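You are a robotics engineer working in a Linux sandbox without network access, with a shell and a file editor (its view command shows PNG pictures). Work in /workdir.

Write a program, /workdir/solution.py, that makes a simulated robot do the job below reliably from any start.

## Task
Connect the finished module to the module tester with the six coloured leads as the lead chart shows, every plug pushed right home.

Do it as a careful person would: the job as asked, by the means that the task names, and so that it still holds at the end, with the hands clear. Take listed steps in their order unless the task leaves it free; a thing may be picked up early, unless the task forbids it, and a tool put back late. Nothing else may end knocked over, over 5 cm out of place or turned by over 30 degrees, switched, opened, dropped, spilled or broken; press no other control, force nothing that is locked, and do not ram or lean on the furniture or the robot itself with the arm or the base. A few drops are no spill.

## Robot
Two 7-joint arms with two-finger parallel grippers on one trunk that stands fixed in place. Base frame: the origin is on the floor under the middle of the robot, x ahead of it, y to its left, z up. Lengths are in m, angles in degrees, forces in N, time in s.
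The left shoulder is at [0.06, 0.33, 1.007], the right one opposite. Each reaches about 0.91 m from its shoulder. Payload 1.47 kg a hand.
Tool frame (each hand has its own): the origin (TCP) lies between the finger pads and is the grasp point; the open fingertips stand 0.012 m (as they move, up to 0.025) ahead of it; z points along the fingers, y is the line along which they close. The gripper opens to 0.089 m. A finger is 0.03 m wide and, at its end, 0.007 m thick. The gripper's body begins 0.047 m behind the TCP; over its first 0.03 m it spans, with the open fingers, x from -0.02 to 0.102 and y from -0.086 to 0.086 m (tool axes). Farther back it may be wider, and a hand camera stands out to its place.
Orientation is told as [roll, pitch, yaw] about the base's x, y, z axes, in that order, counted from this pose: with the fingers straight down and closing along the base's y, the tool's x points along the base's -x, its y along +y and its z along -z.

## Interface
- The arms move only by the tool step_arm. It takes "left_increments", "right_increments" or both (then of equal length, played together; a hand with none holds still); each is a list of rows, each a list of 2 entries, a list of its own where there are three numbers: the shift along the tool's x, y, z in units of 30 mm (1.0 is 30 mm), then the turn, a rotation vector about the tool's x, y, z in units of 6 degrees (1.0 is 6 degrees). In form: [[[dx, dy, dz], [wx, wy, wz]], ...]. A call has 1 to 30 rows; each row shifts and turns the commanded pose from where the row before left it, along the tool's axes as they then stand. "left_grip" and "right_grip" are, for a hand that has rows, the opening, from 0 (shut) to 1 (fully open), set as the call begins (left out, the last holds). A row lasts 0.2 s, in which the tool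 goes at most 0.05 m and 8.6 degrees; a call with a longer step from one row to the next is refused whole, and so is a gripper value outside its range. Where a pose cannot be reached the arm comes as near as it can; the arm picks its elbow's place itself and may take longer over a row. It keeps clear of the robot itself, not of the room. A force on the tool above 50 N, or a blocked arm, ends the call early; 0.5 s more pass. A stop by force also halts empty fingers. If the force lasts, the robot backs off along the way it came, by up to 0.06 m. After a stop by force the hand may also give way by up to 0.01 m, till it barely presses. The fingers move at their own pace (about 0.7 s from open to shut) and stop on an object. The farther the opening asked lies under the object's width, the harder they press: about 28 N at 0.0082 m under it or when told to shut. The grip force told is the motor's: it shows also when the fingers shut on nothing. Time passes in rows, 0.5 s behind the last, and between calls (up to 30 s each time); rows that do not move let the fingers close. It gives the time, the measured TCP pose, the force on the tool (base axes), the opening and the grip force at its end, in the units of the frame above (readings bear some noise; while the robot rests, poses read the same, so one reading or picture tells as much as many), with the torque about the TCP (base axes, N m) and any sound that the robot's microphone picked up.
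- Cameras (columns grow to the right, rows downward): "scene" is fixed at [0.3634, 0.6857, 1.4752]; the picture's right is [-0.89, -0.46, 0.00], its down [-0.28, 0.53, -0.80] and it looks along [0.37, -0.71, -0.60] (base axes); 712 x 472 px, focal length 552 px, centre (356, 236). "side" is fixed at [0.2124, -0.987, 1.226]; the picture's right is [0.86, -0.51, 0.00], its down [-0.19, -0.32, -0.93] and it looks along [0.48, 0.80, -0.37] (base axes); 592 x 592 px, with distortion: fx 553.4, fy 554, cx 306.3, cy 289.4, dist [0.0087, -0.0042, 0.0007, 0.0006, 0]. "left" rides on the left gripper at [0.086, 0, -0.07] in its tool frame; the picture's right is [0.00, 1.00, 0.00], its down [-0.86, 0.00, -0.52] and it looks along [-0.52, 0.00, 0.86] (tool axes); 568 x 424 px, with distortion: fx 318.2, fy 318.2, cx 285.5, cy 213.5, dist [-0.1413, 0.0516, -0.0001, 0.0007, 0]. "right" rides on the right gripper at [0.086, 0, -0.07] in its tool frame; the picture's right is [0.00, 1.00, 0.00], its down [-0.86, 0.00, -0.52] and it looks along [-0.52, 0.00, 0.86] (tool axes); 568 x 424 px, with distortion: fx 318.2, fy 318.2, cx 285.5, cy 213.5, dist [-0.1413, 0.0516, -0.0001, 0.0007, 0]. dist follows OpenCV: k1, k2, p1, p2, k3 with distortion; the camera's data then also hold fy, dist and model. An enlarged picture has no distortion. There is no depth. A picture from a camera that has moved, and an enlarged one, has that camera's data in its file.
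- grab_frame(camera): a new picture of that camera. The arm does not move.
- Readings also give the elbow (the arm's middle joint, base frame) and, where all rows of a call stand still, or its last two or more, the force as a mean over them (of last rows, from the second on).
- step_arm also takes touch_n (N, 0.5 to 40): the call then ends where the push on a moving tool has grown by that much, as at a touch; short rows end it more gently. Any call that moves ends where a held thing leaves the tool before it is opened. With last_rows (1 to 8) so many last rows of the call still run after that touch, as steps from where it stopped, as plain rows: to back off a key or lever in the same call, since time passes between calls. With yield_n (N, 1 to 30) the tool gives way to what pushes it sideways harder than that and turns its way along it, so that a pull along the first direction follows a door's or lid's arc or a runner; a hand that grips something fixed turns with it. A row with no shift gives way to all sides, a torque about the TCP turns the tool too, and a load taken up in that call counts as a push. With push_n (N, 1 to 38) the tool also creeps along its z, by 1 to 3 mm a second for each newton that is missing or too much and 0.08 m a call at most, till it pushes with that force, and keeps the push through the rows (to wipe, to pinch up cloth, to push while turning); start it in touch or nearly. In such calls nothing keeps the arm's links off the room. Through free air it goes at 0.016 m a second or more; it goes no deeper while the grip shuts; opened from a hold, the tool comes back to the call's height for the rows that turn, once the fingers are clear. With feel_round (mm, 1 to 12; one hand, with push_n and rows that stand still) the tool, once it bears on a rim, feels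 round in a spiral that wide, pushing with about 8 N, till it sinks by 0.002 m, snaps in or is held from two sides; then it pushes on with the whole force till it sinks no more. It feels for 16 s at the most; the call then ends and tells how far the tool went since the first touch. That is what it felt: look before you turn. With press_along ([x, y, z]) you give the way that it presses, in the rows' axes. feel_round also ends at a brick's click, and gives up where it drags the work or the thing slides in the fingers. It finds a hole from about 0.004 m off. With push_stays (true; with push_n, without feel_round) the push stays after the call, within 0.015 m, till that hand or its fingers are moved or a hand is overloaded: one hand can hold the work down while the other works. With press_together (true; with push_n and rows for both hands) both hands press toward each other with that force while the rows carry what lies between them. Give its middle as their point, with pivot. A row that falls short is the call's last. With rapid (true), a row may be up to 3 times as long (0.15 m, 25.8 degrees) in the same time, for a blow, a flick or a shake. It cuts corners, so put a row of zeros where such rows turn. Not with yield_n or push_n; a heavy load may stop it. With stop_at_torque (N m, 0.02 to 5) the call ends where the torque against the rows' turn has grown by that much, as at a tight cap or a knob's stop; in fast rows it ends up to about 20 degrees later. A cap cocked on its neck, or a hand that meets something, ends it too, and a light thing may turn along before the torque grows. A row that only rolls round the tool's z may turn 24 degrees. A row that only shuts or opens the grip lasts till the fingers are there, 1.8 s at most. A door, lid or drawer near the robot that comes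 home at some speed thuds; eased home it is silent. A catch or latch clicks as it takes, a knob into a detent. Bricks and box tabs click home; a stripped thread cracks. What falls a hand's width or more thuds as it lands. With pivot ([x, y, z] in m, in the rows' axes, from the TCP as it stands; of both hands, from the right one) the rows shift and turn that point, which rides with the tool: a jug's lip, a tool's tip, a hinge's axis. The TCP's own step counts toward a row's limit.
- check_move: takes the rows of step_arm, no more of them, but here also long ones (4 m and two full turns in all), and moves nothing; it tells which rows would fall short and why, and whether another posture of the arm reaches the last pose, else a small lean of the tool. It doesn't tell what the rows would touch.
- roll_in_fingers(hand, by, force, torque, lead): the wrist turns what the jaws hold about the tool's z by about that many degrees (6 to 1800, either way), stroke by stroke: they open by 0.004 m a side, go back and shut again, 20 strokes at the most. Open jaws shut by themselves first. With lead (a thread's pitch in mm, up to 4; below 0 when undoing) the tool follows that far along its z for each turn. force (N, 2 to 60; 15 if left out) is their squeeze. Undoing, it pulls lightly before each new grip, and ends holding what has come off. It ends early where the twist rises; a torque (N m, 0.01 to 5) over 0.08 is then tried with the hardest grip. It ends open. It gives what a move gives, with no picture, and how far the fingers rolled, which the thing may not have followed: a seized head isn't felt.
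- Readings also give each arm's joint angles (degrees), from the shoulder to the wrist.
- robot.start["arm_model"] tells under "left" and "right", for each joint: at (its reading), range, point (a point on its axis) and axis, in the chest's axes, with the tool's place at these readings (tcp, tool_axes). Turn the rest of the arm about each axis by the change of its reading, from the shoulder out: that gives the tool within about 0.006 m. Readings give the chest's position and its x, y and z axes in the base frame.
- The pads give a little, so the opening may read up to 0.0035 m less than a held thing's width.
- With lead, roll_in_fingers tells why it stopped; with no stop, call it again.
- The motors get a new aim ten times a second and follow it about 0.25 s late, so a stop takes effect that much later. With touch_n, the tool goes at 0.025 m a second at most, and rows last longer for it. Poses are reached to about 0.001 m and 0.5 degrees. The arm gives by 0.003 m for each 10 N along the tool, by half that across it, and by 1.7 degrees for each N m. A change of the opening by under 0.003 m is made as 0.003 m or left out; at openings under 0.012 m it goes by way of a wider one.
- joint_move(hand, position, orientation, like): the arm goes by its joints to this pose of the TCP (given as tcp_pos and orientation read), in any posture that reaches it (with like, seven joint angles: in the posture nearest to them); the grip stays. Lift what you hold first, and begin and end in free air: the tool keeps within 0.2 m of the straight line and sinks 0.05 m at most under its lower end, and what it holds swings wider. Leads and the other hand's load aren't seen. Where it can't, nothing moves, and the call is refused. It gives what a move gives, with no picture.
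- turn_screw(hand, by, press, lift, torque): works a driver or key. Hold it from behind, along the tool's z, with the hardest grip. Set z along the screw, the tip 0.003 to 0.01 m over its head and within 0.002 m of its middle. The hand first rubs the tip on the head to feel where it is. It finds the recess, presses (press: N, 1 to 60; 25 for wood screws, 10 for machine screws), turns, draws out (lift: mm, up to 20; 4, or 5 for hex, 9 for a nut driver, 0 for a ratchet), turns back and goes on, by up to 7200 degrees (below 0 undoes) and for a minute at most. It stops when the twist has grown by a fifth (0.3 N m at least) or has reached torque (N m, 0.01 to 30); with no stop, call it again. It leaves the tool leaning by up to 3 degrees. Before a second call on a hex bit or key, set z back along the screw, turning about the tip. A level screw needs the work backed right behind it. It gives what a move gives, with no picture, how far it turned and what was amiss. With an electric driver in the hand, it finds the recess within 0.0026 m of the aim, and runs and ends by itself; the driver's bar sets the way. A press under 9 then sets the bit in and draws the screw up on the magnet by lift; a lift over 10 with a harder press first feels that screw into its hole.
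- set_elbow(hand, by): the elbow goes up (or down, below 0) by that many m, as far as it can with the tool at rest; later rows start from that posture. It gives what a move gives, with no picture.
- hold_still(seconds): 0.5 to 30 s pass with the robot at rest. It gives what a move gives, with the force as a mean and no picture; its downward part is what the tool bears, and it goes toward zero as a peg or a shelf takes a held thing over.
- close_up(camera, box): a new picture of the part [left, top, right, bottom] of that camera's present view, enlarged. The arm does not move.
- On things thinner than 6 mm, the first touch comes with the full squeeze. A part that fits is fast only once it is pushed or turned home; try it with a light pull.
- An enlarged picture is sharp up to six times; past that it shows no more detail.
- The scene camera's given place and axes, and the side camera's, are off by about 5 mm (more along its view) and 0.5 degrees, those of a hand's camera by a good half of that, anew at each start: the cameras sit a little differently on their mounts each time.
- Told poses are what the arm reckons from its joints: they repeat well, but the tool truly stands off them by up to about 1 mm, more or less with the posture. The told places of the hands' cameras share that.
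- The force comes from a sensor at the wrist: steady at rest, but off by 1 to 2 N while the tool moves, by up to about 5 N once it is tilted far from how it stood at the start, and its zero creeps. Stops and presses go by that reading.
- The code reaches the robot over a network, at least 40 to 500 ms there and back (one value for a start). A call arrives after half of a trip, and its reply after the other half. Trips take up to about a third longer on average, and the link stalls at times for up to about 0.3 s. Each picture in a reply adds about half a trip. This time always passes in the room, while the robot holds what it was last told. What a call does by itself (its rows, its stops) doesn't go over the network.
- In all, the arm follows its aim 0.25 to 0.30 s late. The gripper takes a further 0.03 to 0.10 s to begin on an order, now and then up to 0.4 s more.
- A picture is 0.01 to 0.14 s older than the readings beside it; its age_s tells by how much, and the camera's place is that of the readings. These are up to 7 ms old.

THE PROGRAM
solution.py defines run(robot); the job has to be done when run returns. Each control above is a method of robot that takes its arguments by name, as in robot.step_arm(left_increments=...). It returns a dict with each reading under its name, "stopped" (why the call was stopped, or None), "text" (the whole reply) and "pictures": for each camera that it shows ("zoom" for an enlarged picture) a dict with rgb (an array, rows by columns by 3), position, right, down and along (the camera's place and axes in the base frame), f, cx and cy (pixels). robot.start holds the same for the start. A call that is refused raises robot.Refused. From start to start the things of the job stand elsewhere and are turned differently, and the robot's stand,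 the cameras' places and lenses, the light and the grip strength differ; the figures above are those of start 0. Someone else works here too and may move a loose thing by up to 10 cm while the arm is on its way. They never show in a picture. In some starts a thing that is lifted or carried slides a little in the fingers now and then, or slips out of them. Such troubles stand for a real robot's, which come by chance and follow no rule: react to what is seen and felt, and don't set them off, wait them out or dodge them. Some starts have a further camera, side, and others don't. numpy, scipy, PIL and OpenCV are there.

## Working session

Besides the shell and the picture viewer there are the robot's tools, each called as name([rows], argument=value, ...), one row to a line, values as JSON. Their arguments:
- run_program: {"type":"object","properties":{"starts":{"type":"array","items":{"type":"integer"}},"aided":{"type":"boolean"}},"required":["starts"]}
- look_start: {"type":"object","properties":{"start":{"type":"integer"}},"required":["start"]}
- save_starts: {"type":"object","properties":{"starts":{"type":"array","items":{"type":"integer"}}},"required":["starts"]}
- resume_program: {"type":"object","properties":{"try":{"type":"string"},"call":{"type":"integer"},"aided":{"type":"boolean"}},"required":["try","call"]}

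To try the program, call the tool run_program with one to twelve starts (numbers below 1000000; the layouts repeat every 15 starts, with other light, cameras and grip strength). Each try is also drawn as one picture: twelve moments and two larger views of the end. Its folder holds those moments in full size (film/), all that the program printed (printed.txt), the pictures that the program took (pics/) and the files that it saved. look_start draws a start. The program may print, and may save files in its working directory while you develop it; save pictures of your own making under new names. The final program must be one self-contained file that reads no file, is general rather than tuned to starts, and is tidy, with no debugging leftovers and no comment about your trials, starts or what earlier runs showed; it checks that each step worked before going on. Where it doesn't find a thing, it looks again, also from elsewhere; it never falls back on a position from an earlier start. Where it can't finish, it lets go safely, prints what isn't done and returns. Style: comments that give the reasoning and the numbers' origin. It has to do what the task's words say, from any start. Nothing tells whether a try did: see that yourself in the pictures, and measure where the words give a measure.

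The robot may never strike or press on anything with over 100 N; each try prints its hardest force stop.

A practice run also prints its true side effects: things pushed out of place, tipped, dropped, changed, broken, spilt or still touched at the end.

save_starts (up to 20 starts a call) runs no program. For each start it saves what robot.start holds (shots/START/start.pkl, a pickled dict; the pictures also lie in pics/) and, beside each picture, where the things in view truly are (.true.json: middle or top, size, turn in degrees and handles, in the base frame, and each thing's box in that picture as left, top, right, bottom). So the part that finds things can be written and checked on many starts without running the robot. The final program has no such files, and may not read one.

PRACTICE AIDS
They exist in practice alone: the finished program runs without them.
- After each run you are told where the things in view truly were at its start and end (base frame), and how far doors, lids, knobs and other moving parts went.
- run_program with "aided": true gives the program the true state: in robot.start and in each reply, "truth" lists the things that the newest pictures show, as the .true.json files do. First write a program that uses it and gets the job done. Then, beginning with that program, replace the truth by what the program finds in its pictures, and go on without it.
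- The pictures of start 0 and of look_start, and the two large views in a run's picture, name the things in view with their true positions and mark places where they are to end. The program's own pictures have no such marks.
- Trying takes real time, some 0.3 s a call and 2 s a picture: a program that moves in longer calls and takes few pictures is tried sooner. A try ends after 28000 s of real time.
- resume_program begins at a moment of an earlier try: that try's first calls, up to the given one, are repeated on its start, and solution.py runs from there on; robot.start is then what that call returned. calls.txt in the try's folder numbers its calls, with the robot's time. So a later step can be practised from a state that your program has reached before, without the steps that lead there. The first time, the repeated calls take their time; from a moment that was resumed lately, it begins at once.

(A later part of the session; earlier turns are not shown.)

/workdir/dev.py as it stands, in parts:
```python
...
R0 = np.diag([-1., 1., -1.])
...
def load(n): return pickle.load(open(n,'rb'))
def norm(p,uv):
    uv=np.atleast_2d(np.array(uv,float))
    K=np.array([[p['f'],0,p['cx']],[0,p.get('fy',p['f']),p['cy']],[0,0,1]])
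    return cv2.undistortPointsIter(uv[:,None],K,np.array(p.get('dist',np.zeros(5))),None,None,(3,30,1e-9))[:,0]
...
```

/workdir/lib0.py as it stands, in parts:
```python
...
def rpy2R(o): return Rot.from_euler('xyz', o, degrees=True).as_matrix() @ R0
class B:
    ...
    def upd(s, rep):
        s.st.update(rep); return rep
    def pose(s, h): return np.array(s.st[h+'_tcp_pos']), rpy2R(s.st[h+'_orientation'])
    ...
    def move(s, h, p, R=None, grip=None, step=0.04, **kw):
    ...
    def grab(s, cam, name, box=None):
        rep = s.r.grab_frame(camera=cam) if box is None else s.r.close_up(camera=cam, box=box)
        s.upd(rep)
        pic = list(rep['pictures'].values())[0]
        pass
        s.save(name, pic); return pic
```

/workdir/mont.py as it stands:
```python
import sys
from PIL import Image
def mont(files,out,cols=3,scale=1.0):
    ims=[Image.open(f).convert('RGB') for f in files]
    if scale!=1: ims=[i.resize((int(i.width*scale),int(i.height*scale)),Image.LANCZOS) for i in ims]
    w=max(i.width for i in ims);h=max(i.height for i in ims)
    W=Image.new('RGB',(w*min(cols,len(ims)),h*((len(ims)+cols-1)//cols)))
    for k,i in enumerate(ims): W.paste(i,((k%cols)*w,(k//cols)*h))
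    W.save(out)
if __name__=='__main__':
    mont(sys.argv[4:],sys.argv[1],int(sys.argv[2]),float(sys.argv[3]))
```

View /workdir/v/m.png

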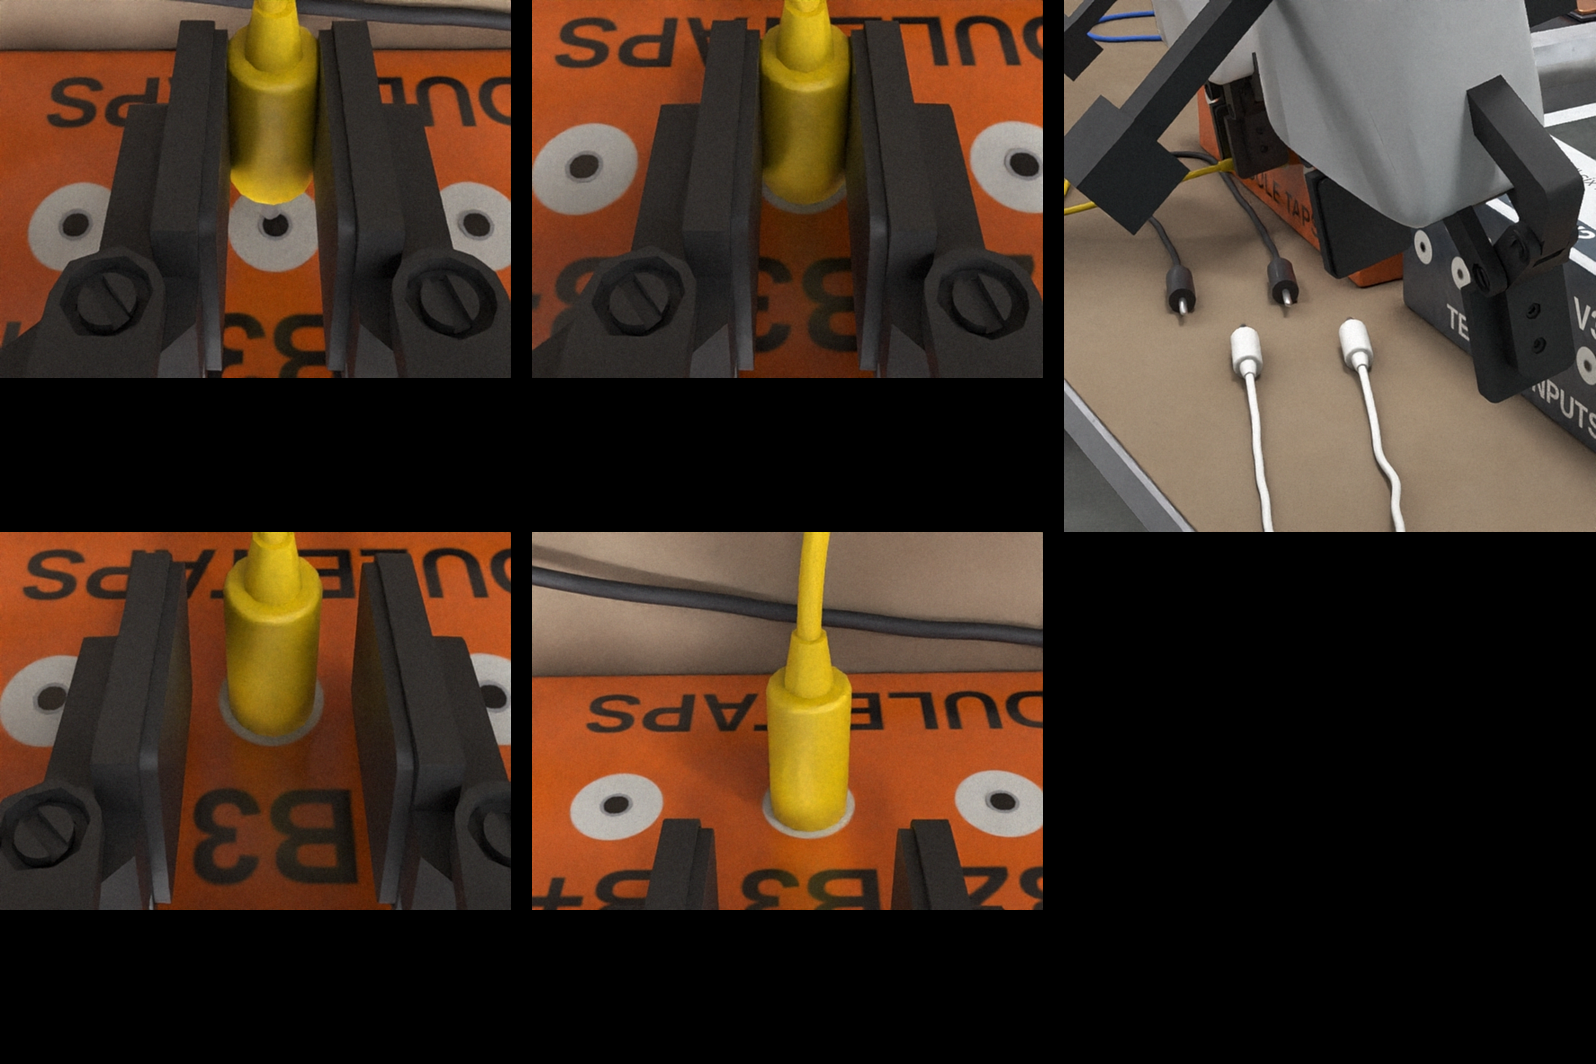

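```bash
cd /workdir; cat lib0.py > solution.py; cat >> solution.py <<'EOF'
def ori(yaw,th): return Rot.from_euler('z',yaw,degrees=True).as_matrix()@rpy2R([0,-th,0])
def run(robot):
    b = B(robot); h='left'
    b.upd(robot.hold_still(seconds=1))
    p,R=b.pose(h); 
    def go(t,Rt=None,**kw):
        b.upd(robot.hold_still(seconds=0.5))
        q,Rq=b.pose(h)
        rows=b.rows(q,Rq,t,R if Rt is None else Rt,kw.pop('step',0.01))
        return b.upd(robot.step_arm(left_increments=rows+[[[0,0,0],[0,0,0]]]*2,**kw))
    o=p+np.array([0,-2.5,3.0])/1000
    for dy,dz in [(0,0),(1,0),(2,0),(3,0),(-1,0),(-2,0),(-3,0),(0,1),(0,2),(0,3),(0,-1),(0,-2),(0,-3)]:
        s=o+np.array([0,dy,dz])/1000
        go(s); go(s); a=b.pose(h)[0]
        rep=go(s+[0.011,-0.0005,0],step=0.001,touch_n=6)
        print(dy,dz,np.round((a-o)*1000,1),np.round((b.pose(h)[0]-o)*1000,1),rep['left_ft_force'],rep['stopped'] is not None,rep.get('heard'))
        q=b.pose(h)[0]; go(q-[0.012,0,0])
    go(o-[0.02,0,0]); b.grab(h,'a',[189,240,379,382])
    rep=robot.check_move(left_increments=[[[0,0,-3],[0,0,0]],[[0,0,0],[0,0,15]],[[0,-10,0],[0,0,0]]]); print(rep)
    rep=robot.check_move(left_increments=[[[0,0,-3],[0,0,0]],[[0,0,0],[0,0,-15]]]); print(rep)
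    rep=robot.check_move(left_increments=[[[0,0,-3],[0,0,0]],[[-10,0,0],[0,0,0]]]); print(rep)
    # gripper shape: right gripper at 30 mm seen by the left camera
    go(o+[-0.05,0.1,0.05],step=0.04); 
    b.move('right',[0.55,-0.2,0.93],ori(0,0),grip=0.33)
    b.move('left',[0.55,0.15,0.93],ori(0,0))
    b.grab('side','g0',[60,0,360,300]); b.grab('scene','g1',[420,60,712,300])
    b.move('right',[0.55,-0.2,0.93],ori(-32,0))
    b.move('left',[0.45,0.45,0.93],ori(0,0))
    b.grab('side','g2',[60,0,360,300])
    b.move('right',[0.55,-0.2,0.93],ori(-122,0))
    b.grab('side','g3',[60,0,360,300])
EOF
```

```text
(no output)
```

resume_program(try="003_start0", call=46)

```text
start 0: the program ran to its end; ended at 212 s after 122 calls; force stops 0; side effects: eol yellow a is still touched; picture: runs/005_start0/film.png
truly, at the start (base frame, m): black test lead middle [0.645, 0.029, 0.743]; black test plug middle [0.639, -0.101, 0.747], turned 160.0 degrees; black test plug middle [0.586, -0.082, 0.747], turned 160.0 degrees; blue test lead middle [0.79, 0.343, 0.743]; blue test plug middle [0.913, 0.308, 0.747], turned -119.0 degrees; blue test plug middle [0.887, 0.259, 0.747], turned -119.0 degrees; green test lead middle [0.614, -0.412, 0.745]; green test plug middle [0.74, -0.418, 0.747], turned -102.0 degrees; green test plug middle [0.73, -0.472, 0.747], turned -104.0 degrees; yellow test lead middle [0.608, 0.215, 0.743]; yellow test plug middle [0.734, 0.241, 0.747], turned -91.0 degrees; yellow test plug middle [0.733, 0.185, 0.747], turned -91.0 degrees; red test lead middle [0.721, -0.57, 0.743]; red test plug middle [0.84, -0.521, 0.747], turned -80.0 degrees; red test plug middle [0.849, -0.577, 0.747], turned -80.0 degrees; white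 test lead middle [0.566, -0.29, 0.744]
truly, at the end (base frame, m): black test lead middle [0.645, 0.029, 0.743]; black test plug middle [0.639, -0.101, 0.747], turned 160.0 degrees; black test plug middle [0.586, -0.082, 0.747], turned 160.0 degrees; blue test lead middle [0.79, 0.343, 0.743]; blue test plug middle [0.913, 0.308, 0.747], turned -119.0 degrees; blue test plug middle [0.887, 0.259, 0.747], turned -119.0 degrees; green test lead middle [0.614, -0.412, 0.745]; green test plug middle [0.74, -0.418, 0.747], turned -102.0 degrees; green test plug middle [0.73, -0.472, 0.747], turned -104.0 degrees; yellow test lead middle [0.397, 0.396, 0.739]; yellow test plug middle [0.454, 0.45, 0.906], turned -89.0 degrees; yellow test plug middle [0.423, 0.31, 0.533], turned 121.0 degrees; red test lead middle [0.721, -0.57, 0.743]; red test plug middle [0.84, -0.521, 0.747], turned -80.0 degrees; red test plug middle [0.849, -0.577, 0.747], turned -80.0 degrees; white test lead middle [0.566, -0.29, 0.744]
0 0 [ 0.1  0.2 -0.2] [ 5.9 -0.1 -0.3] [0.2, 0.1, 0.1] True None
1 0 [0.1 1.1 0. ] [ 9.7  0.7 -0.1] [-0.8, 0.3, 0.0] True None
2 0 [-0.4  1.4  0.4] [9.3 0.7 0. ] [-4.1, -1.8, 0.9] False None
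3 0 [ 0.2  3.1 -0.1] [ 9.3  0.7 -0.1] [-3.8, -1.3, 0.8] False None
-1 0 [ 0.  -1.  -0.3] [ 4.6 -1.8  0.7] [-0.8, -0.3, -0.1] True None
-2 0 [ 1.  -2.3 -0.4] [ 4.2 -2.8 -0.1] [-0.4, -0.4, 0.0] True None
-3 0 [ 0.5 -2.5  0. ] [ 4.3 -3.7 -0.7] [-0.4, -0.5, 0.1] True None
0 1 [ 0.3 -1.   1. ] [9.9 0.3 0. ] [-4.7, 1.3, 0.4] False None
0 2 [-0.3  0.3  1.9] [6.6 0.6 0.8] [-0.4, 0.4, -1.4] True None
0 3 [0.  0.1 2.6] [ 4.5 -0.8  2.6] [-0.3, -0.2, 0.0] True None
0 -1 [ 0.4 -0.1 -0.6] [ 5.2 -0.4 -0.5] [-0.2, 0.1, 0.6] True None
0 -2 [ 0.  -0.2 -2. ] [ 4.7 -0.7 -2.6] [-0.7, -0.4, 0.2] True None
0 -3 [-0.2  0.  -2.3] [ 4.5 -0.8 -2.7] [-0.9, -0.4, 0.4] True None
{'stopped': None, 'text': 'left hand would fall short: row 2, 3 (row 2: joint 7 at its end (1 is at the shoulder); short by 0.0 m and 29.0 degrees; another posture of the arm reaches the last pose)', 'left hand would fall short': 'row 2, 3 (row 2: joint 7 at its end (1 is at the shoulder); short by 0.0 m and 29.0 degrees; another posture of the arm reaches the last pose)', 'pictures': {}}
{'stopped': None, 'text': 'every row is in reach', 'every row is in reach': '', 'pictures': {}}
{'stopped': None, 'text': 'left hand would fall short: row 2 (row 2: the arm is stretched; short by 0.182 m and 0.0 degrees; no clear posture reaches the last pose from here)', 'left hand would fall short': 'row 2 (row 2: the arm is stretched; short by 0.182 m and 0.0 degrees; no clear posture reaches the last pose from here)', 'pictures': {}}
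move right [ 0.55 -0.2   0.93] err [ 0.2 -0.5 -0.4] 0.46 F [-0.2, 0.0, 0.0] w 0.0297 0.2 None [] clk 204.6
move left [0.55 0.15 0.93] err [-0.2 -0.2  0. ] 0.37 F [-0.3, -0.5, 0.2] w 0.0147 27.7 None [] clk 205.9
move right [ 0.55 -0.2   0.93] err [-0.1 -0.2  0. ] 4.2 F [-0.3, 0.1, 0.1] w 0.0297 0.1 None [] clk 207.8
move left [0.45 0.45 0.93] err [-2.1 -0.4 -0.1] 0.25 F [-0.4, -1.0, -0.2] w 0.0147 27.5 None [] clk 210.6
move right [ 0.55 -0.2   0.93] err [-0.1 -0.1  0.7] 94.3 F [-0.5, 0.3, 0.4] w 0.0297 0.0 None [] clk 211.7
```

```bash
cd /workdir; python3 mont.py v/m.png 2 0.9 $(ls runs/005_start0/pics/*.png | tail -4)
```

```text
(no output)
```

View /workdir/v/m.png

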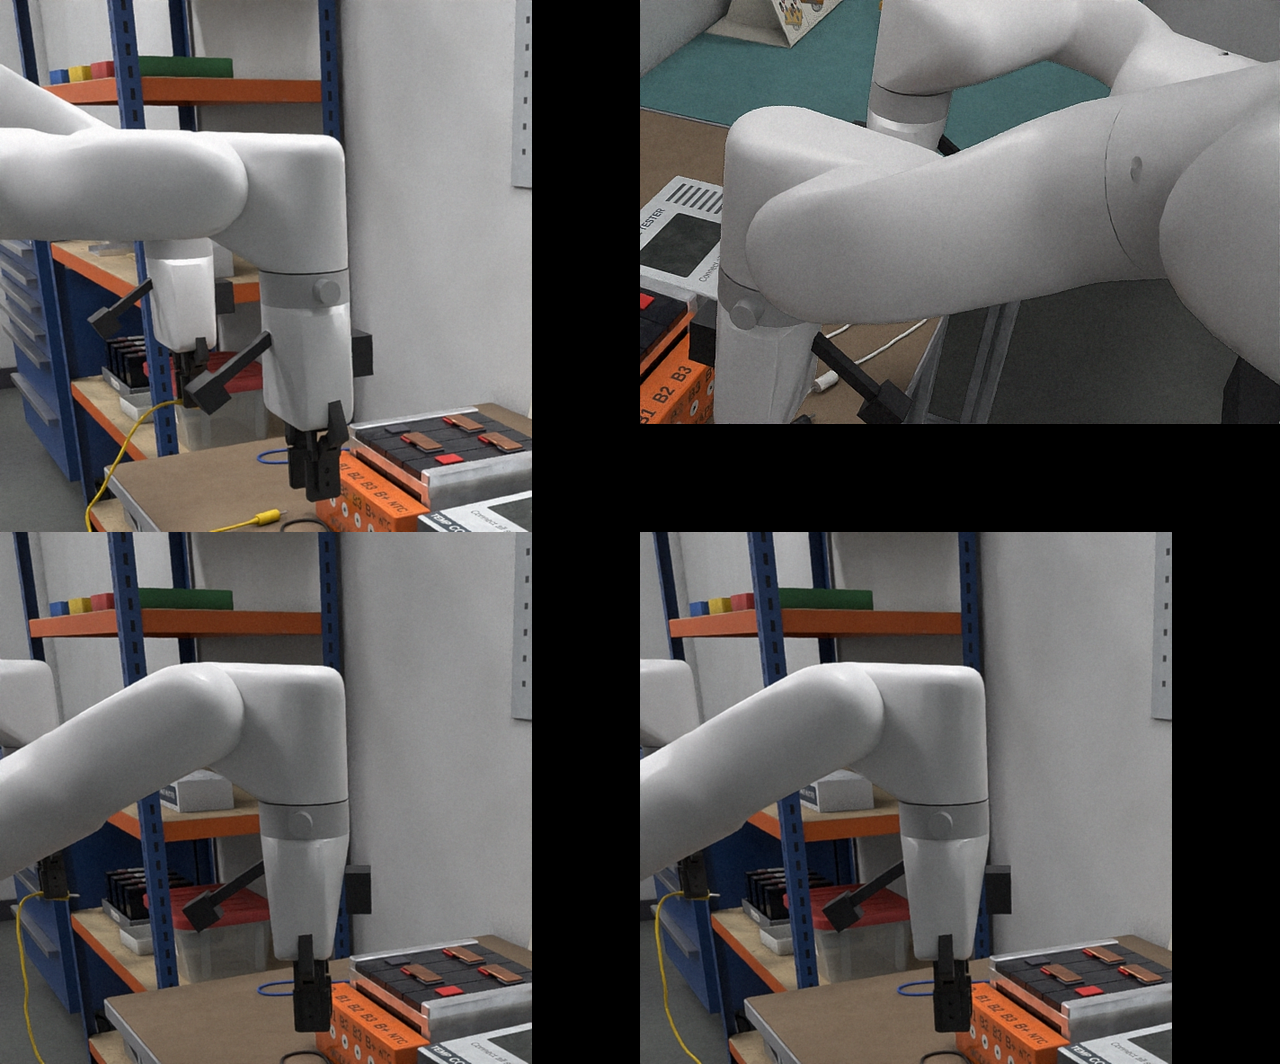

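```bash
cd /workdir; cat >> dev.py <<'EOF'
def fk(m,q):
    R=np.eye(3); t=np.zeros(3); pts=[]
    for p,a,q0,qi in zip(m['point'],m['axis'],m['at'],q):
        pts.append(R@np.array(p)+t)
        Ri=Rot.from_rotvec(np.array(a)/np.linalg.norm(a)*np.radians(qi-q0)).as_matrix()
        t=R@(np.array(p)-Ri@np.array(p))+t; R=R@Ri
    return R@np.array(m['tcp'])+t+[0,0,1.007], R@np.array(m['tool_axes']).T, np.array(pts)+[0,0,1.007]
EOF
cat > t3.py <<'EOF'
from dev import *
np.set_printoptions(precision=3,suppress=True)
for s in range(15):
    st=pickle.load(open(f'shots/{s}/start.pkl','rb')); print(s,st['left_joint angles'],st['right_joint angles'])
st=pickle.load(open('shots/0/start.pkl','rb'))
for q in ([-14,-10,0,95,0,75,-135],[0,0,0,90,0,90,-135]):
  for h in ('left','right'):
    p,R,pts=fk(st['arm_model'][h],q); print(h,p,Rot.from_matrix(R@R0).as_euler('xyz',degrees=True),pts[3],pts[4])
for h,sg in (('left',1),('right',-1)):
    def f(x):
        p,R,_=fk(st['arm_model'][h],[x[0],x[1],0,x[2],0,x[3],x[4]])
        return np.r_[p-[0.45,0.45*sg,1.0],Rot.from_matrix(R@rpy2R([0,0,60*sg]).T).as_rotvec()]
    s=least_squares(f,[-14,-10,95,75,-135]); print(s.x,s.cost)
EOF
python3 t3.py
```

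```text
0 [46.7, -12.9, -7.5, 111.2, -1.7, 81.7, -140.4] [-65.6, -40.7, 43.3, 122.1, 26.5, 90.0, 149.8]
1 [52.1, -19.3, -14.4, 113.7, -4.7, 85.0, -141.0] [77.5, -37.6, -41.6, 115.1, -24.0, 94.4, -139.6]
2 [-32.2, -15.3, -1.1, 118.3, -0.3, 77.0, 146.9] [73.4, -46.3, -39.0, 121.5, -27.2, 96.7, -139.2]
3 [-44.2, -13.9, 7.4, 105.2, 1.8, 88.7, 142.9] [-52.2, -15.0, 1.5, 112.2, 0.4, 82.8, 129.2]
4 [40.1, -12.8, -13.5, 118.4, -3.1, 74.1, -152.4] [61.0, -32.1, -44.3, 120.9, -21.9, 83.8, -156.0]
5 [52.6, -8.9, -22.6, 112.8, -3.5, 75.4, -149.0] [-45.3, -13.9, -1.9, 105.1, -0.5, 88.8, 133.0]
6 [-52.8, -14.9, 8.1, 110.1, 2.1, 84.7, 134.8] [-32.2, 8.0, -11.3, 102.4, 1.7, 69.8, 136.0]
7 [-32.6, -15.3, -1.2, 116.5, -0.3, 78.8, 146.3] [-27.4, -15.5, -20.6, 107.9, -5.4, 86.7, 133.0]
8 [60.7, -31.6, -22.8, 118.1, -11.7, 91.4, -139.3] [-28.0, 8.1, -15.2, 102.3, 2.2, 69.8, 136.1]
9 [27.4, -5.2, 2.5, 113.4, 0.2, 71.7, -150.2] [76.9, -39.0, -41.4, 116.9, -24.8, 93.9, -139.5]
10 [28.1, -1.2, 4.9, 104.9, 0.1, 76.3, -147.1] [-64.1, -37.6, 49.1, 122.0, 27.5, 85.4, 156.1]
11 [28.7, -4.2, 2.1, 109.1, 0.2, 75.2, -149.3] [78.9, -33.5, -44.9, 119.0, -23.0, 86.4, -139.2]
12 [39.9, -11.7, -1.0, 108.1, -0.2, 83.6, -141.1] [75.5, -40.7, -41.9, 122.0, -26.0, 90.6, -139.1]
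13 [24.4, 6.4, 14.3, 89.7, -1.6, 84.1, -141.2] [-59.6, -37.2, 46.1, 129.2, 26.3, 79.6, 154.9]
14 [40.0, -11.7, -13.2, 119.3, -2.8, 72.2, -152.0] [-52.1, -15.6, 8.4, 117.0, 2.3, 78.4, 135.4]
left [0.537 0.449 1.206] [-14.442 -13.997  60.785] [0.061 0.33  1.305] [0.385 0.411 1.412]
right [ 0.537 -0.449  1.206] [ 14.439 -14.    -60.776] [ 0.061 -0.33   1.305] [ 0.385 -0.411  1.412]
left [0.531 0.33  1.131] [-0.01  -0.002 45.004] [0.112 0.33  1.3  ] [0.455 0.33  1.378]
right [ 0.531 -0.33   1.131] [  0.006  -0.005 -44.994] [ 0.112 -0.33   1.3  ] [ 0.455 -0.33   1.378]
[ -17.093  -12.934  125.122   67.821 -137.097] 5.596248490929819e-09
[ -17.102  -12.925  125.093   67.839 -137.096] 7.528305485686989e-11
```

```bash
cd /workdir; mkdir -p src; cat > src/a_base.py <<'EOF'
"""Connect the battery module to the module tester with the six test leads."""
import cv2
import numpy as np
from scipy.optimize import least_squares
from scipy.spatial.transform import Rotation

# The lead chart: colour -> (module socket, tester socket).
CHART = {"black": ("B-", "COM"), "blue": ("B1", "V1"), "green": ("B2", "V2"),
         "yellow": ("B3", "V3"), "red": ("B+", "V4"), "white": ("NTC", "TEMP")}
# The socket labels as printed on the two fronts, from left to right.
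LABELS = {"module": ("B-", "B1", "B2", "B3", "B+", "NTC"),
          "tester": ("TEMP", "COM", "V1", "V2", "V3", "V4")}

# Sizes of the equipment (m), measured in calibrated close pictures.
PITCH = 0.038            # from socket to socket
SOCKET_HEIGHT = 0.045    # socket axis over the bench
RING_RADIUS, HOLE_RADIUS = 0.009, 0.0025
PLUG_RADIUS = 0.0075
BODY_HALF = 0.015        # the plug's body is 30 mm long; its middle is the plug's origin
PIN_TIP = 0.031          # the pin stands 16 mm out of the body

UP = np.array([0.0, 0.0, 1.0])
FINGERS_DOWN = np.diag([-1.0, 1.0, -1.0])


class Trouble(Exception):
    """A step did not work; whoever catches this looks again or gives up."""


def heading(yaw):
    return np.array([np.cos(np.radians(yaw)), np.sin(np.radians(yaw)), 0.0])


def bearing(vector):
    return np.degrees(np.arctan2(vector[1], vector[0]))


def wrap(angle, middle=0.0):
    return (angle - middle + 180.0) % 360.0 - 180.0 + middle


def pose(position, yaw, tilt):
    """A hand pose. Yaw is not wrapped, so it also tells which way round the wrist is wound.

    At a positive tilt the fingers point along the yaw's heading and the camera trails low.
    """
    return np.array([*position, yaw, tilt, 0.0])


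def axes_of(hand_pose):
    yaw, tilt, lean = hand_pose[3:]
    return Rotation.from_euler("ZXY", [yaw, lean, -tilt], degrees=True).as_matrix() @ FINGERS_DOWN


def shifted(hand_pose, shift):
    return hand_pose + np.r_[shift, 0.0, 0.0, 0.0]


class View:
    """One picture with its camera, corrected by the camera's offset on its mount."""

    def __init__(self, picture, offset):
        self.rgb = picture["rgb"].astype(np.float32)
        told = Rotation.from_matrix(np.column_stack([picture[k] for k in ("right", "down", "along")]))
        self.at = picture["position"] + told.apply(offset[:3])
        self.axes = (told * Rotation.from_rotvec(offset[3:])).as_matrix()
        self.focal = np.array([picture["f"], picture.get("fy", picture["f"])])
        self.centre = np.array([picture["cx"], picture["cy"]])
        self.dist = np.array(picture.get("dist", np.zeros(5)), float)

    def project(self, points):
        """Pixels of points; what lies behind the camera or far outside its view lands off the picture."""
        local = (np.asarray(points) - self.at) @ self.axes
        x, y = np.moveaxis(local[..., :2] / np.maximum(local[..., 2:], 1e-4), -1, 0)
        k1, k2, p1, p2, k3 = self.dist
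        r2 = np.minimum(x * x + y * y, 2.0)
        radial = 1 + r2 * (k1 + r2 * (k2 + r2 * k3))
        bent = np.stack([x * radial + 2 * p1 * x * y + p2 * (r2 + 2 * x * x),
                         y * radial + 2 * p2 * x * y + p1 * (r2 + 2 * y * y)], -1)
        return np.clip(bent * self.focal + self.centre, -5000, 5000)

    def sample(self, pixels, image=None):
        image = self.rgb if image is None else image
        return cv2.remap(image, np.float32(pixels), None, cv2.INTER_LINEAR)


class Arm:
    """One arm, with the pose it was last sent to and the calibration of its camera."""

    # Elbow up, clear of the bench, wrist wound so that it can turn freely toward the middle.
    PARK_JOINTS = [-17, -13, 0, 125, 0, 68, -137]

    def __init__(self, robot, name):
        self.robot, self.name = robot, name
        self.side = 1 if name == "left" else -1
        self.shoulder = np.array(robot.start["chest position"]) + robot.start["arm_model"][name]["point"][0]
        self.park_pose = pose([0.45, 0.45 * self.side, 1.0], 60 * self.side, 0)
        self.camera_offset = np.zeros(6)
        self.reply = robot.start
        self.aim = self.measured(0.0)
        self.parked = False

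    def read(self, what):
        return self.reply[f"{self.name}_{what}"]

    def measured(self, near_yaw):
        turn = Rotation.from_euler("xyz", self.read("orientation"), degrees=True)
        yaw, lean, pitch = turn.as_euler("ZXY", degrees=True)
        return np.array([*self.read("tcp_pos"), wrap(yaw, near_yaw), -pitch, lean])

    def trace(self, path, step, turn):
        """The poses, one a row, from the present aim through the path's corners."""
        poses = [self.aim]
        for corner in path:
            change = corner - poses[-1]
            count = max(np.linalg.norm(change[:3]) / step, np.linalg.norm(change[3:]) / turn, 1)
            poses += list(np.linspace(poses[-1], corner, int(np.ceil(count)) + 1)[1:])
        return poses

    @staticmethod
    def rows(poses):
        """Rows for step_arm: shifts in units of 30 mm, turns in units of 6 degrees."""
        rows = []
        for a, b in zip(poses, poses[1:]):
            turn = Rotation.from_matrix(axes_of(a).T @ axes_of(b)).as_rotvec(degrees=True)
            rows.append([((b - a)[:3] @ axes_of(a) / 0.03).tolist(), (turn / 6).tolist()])
        return rows

    def can_follow(self, path):
        rows = self.rows(self.trace(path, 0.6, 50.0))
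        return "every row is in reach" in self.robot.check_move(**{f"{self.name}_increments": rows})["text"]

    def go(self, *path, step=0.04, opening=None, settle=0, **options):
        """Follow the path, then rest for so many rows. Tells whether the whole of it was run."""
        poses = self.trace([*path, *[path[-1]] * settle], step, 8.0)
        if opening is not None:
            options[f"{self.name}_grip"] = min(opening / 0.089, 1.0)
        self.parked = False
        for first in range(0, len(poses) - 1, 30):
            part = poses[first:first + 31]
            self.reply = self.robot.step_arm(**{f"{self.name}_increments": self.rows(part)}, **options)
            now = self.measured(part[-1][3])
            # The arm gives 3 mm for each 10 N, so only a larger miss means that it fell short.
            give = 0.005 + 0.0004 * np.linalg.norm(self.read("ft_force"))
            miss = now - part[-1]
            if self.reply["stopped"] or np.linalg.norm(miss[:3]) > give or np.abs(miss[3:]).max() > 3:
                self.aim = self.measured((part[0][3] + part[-1][3]) / 2)
                return False
            self.aim = part[-1]
        return True

    def must_go(self, *path, **options):
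        if not self.go(*path, **options):
            raise Trouble(f"the {self.name} arm did not get there ({self.reply['stopped'] or 'out of reach'})")

    def reset_posture(self):
        """From a place well clear of the bench: go by the joints to the known park posture."""
        self.reply = self.robot.joint_move(hand=self.name, position=self.park_pose[:3].tolist(),
                                           orientation=[0, 0, float(self.park_pose[3])], like=self.PARK_JOINTS)
        self.aim = self.park_pose
        self.parked = True

    def picture(self, box=None):
        if box is None:
            return self.robot.grab_frame(camera=self.name)["pictures"][self.name]
        return self.robot.close_up(camera=self.name, box=box)["pictures"]["zoom"]

    def look(self, box=None):
        return View(self.picture(box), self.camera_offset)
EOF
cat > src/b_boxes.py <<'EOF'


# ---------------------------------------------------------------- the module and the tester

class Box:
    """The module or the tester: the middle of its socket row and the way into its sockets."""

    def __init__(self, kind, middle, yaw):
        self.kind, self.middle, self.yaw = kind, np.asarray(middle), yaw
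        self.inward, self.left = heading(yaw), heading(yaw + 90)
        self.sockets = self.middle + np.outer((2.5 - np.arange(6)) * PITCH, self.left)

    def socket(self, label):
        return self.sockets[LABELS[self.kind].index(label)]


def disc(radius, size, cell):
    """A disc with a soft rim, in a square of 2 * size + 1 cells."""
    distance = np.hypot(*np.mgrid[-size:size + 1, -size:size + 1]) * cell
    return np.float32(np.clip((radius - distance) / cell + 0.5, 0, 1))


def peak_offset(before, at, after):
    """Where the parabola through three samples has its top, in samples."""
    return np.clip(0.5 * (after - before) / np.maximum(2 * at - before - after, 1e-9), -1, 1)


def find_rings(view, middle, left, half_width, half_height, cell, reach=0.012, least=0.7):
    """Socket rings in the picture, as points on the upright plane through middle.

    The picture is redrawn on that plane, where each socket is a pale round ring about a dark
    hole. The lowest of the three colour channels makes both fronts dark.
    """
    across, up = np.meshgrid(np.arange(-half_width, half_width, cell), np.arange(-half_height, half_height, cell))
    plane = middle + across[..., None] * left + up[..., None] * UP
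    flat = view.sample(view.project(plane)).min(2)
    size = round(reach / cell)
    ring = cv2.GaussianBlur(disc(RING_RADIUS, size, cell) - disc(HOLE_RADIUS, size, cell), (0, 0), 1.0)
    match = cv2.matchTemplate(flat, ring, cv2.TM_CCOEFF_NORMED)
    peaks = (match > least) & (match == cv2.dilate(match, np.ones((size, size), np.uint8)))
    found = []
    for row, column in np.argwhere(peaks[1:-1, 1:-1]) + 1:
        found.append(plane[row + size, column + size]
                     + cell * peak_offset(*match[row, column - 1:column + 2]) * left
                     + cell * peak_offset(*match[row - 1:row + 2, column]) * UP)
    return np.array(found).reshape(-1, 3)


def spot_box(view, kind, distance):
    """A first estimate of a box from one picture, supposing its front about so far ahead."""
    rings = find_rings(view, np.array([view.at[0] + distance, view.at[1], view.at[2] - 0.15]),
                       heading(90), 0.4, 0.1, 0.001, least=0.6)
    # The row is level: put the rings at one height, and let the known pitch give the scale.
    rays = rings - view.at
    level = rays / -rays[:, 2:]
    for first, last in ((a, b) for a in level for b in level if a[1] > b[1]):
        drop = 5 * PITCH / np.linalg.norm(first - last)
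        row = np.linspace(first, last, 6)
        misses = np.linalg.norm(row[:, None] - level, axis=2).min(1) * drop
        box = Box(kind, view.at + row.mean(0) * drop, bearing(first - last) - 90)
        if misses.max() > 0.005 or abs(box.yaw) > 40:
            continue
        between = view.sample(view.project((box.sockets[1:] + box.sockets[:-1])[None] / 2))[0]
        red, _, blue = np.median(between, axis=0)
        if (red > 2 * blue) == (kind == "module"):     # the module's front is orange, the tester's slate
            return box
    return None


def adjust(box, sightings):
    """Fit the box and the camera's offset on its mount to rings seen from several sides.

    Weights: rings are found to about 0.2 pixels, a told pose is good to about 0.3 mm and 0.06
    degrees, and the camera sits within about 3 mm and 0.3 degrees of its told place.
    """
    def misfit(x):
        sockets = Box(box.kind, x[:3], np.degrees(x[3])).sockets
        parts = [x[4:7] / 0.003, x[7:10] / 0.005]
        for (picture, which, pixels), own in zip(sightings, x[10:].reshape(-1, 6)):
            error = (View(picture, x[4:10] + own).project(sockets[which]) - pixels).ravel() / 0.2
            parts += [error / (1 + (error / 3) ** 2) ** 0.25, own[:3] / 0.0003, own[3:] / 0.001]
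        return np.concatenate(parts)

    start = np.r_[box.middle, np.radians(box.yaw), np.zeros(6 + 6 * len(sightings))]
    fit = least_squares(misfit, start, x_scale=0.001)
    if np.sqrt(np.mean(fit.fun ** 2)) > 2:
        raise Trouble(f"the pictures of the {box.kind} do not agree")
    return Box(box.kind, fit.x[:3], np.degrees(fit.x[3])), fit.x[4:10]


def measure_box(arm, kind):
    """Find a box with this arm's camera, then measure it closely and calibrate the camera on it."""
    box = None
    for x, across, height in ((0.50, 0.12, 0.93), (0.46, 0.26, 0.95), (0.46, 0.0, 0.95), (0.53, 0.16, 0.91)):
        arm.must_go(pose([x, across * arm.side, height], 0, 32), opening=0.089, settle=2)
        view = arm.look()
        box = spot_box(view, kind, 0.31) or spot_box(view, kind, 0.25) or spot_box(view, kind, 0.38)
        if box:
            break
    else:
        raise Trouble(f"the {kind} was not found")
    # Turning the hand about the row shows where the camera sits on it; the row stays in the
    # part of the picture that the fingers leave free.
    sightings = []
    for turn, tilt, back, over in ((0, 30, 0.09, 0.06), (25, 18, 0.06, 0.08), (50, 25, 0.10, 0.085), (5, 5, 0.05, 0.10)):
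        yaw = box.yaw + turn * arm.side
        arm.must_go(pose(box.middle - back * heading(yaw) + over * UP, yaw, tilt), settle=3)
        picture = arm.picture()
        view = View(picture, np.zeros(6))
        rings = find_rings(view, box.middle, box.left, 0.13, 0.03, 0.0005, least=0.85)
        gaps = np.linalg.norm(rings[:, None] - box.sockets, axis=2)
        seen, which = np.nonzero(gaps < 0.012)
        if len(seen) >= 3:
            sightings.append((picture, which, view.project(rings[seen])))
    if len(sightings) < 3:
        raise Trouble(f"the {kind}'s sockets were not seen from close by")
    box, arm.camera_offset = adjust(box, sightings)
    return box
EOF
cat > src/t_survey.py <<'EOF'

def run(robot):
    import time, pickle
    np.set_printoptions(precision=4, suppress=True, linewidth=150)
    t0=time.time()
    arms=[Arm(robot,'left'),Arm(robot,'right')]
    for a in arms:
        a.reset_posture(); print(a.reply['clock'], a.read('joint angles'), a.measured(0)-a.aim)
    boxes={}
    for a,kind in zip(arms,('module','tester')):
        b=boxes[kind]=measure_box(a,kind); print(kind,b.middle,b.yaw,a.camera_offset*1000,a.reply['clock'],time.time()-t0)
        for x,dy in ((0.60,0.0),(0.62,0.22),(0.83,0.24)):
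            P=np.array([x,b.middle[1]+dy*a.side,0.99]); yaw=bearing(P-a.shoulder)+10*a.side
            if dy==0: yaw=0
            a.go(pose(P-0.06*heading(yaw),yaw,10),settle=2); print(a.read('joint angles'), (a.measured(0)-a.aim)*[1000,1000,1000,1,1,1]); a.picture()
        t=time.time(); print(a.can_follow([a.park_pose,pose([0.6,0.3*a.side,0.8],180*a.side,-30),pose([0.6,0,0.8],0,10)]),time.time()-t)
        a.go(a.park_pose); a.reset_posture()
    pickle.dump(({k:(b.middle,b.yaw) for k,b in boxes.items()},{a.name:a.camera_offset for a in arms}),open('cal.pkl','wb'))
    a=arms[1]
    if 'side' in robot.start['pictures'] and abs(robot.start['left_tcp_pos'][0]-0.3845)<1e-3:
        a.go(pose([0.55,-0.3,0.93],-121,0),opening=0.026,settle=3); robot.close_up(camera='side',box=[130,40,370,280])
    print(a.reply['clock'],time.time()-t0)
EOF
cat src/a_base.py src/b_boxes.py src/t_survey.py > solution.py
```

```text
(no output)
```

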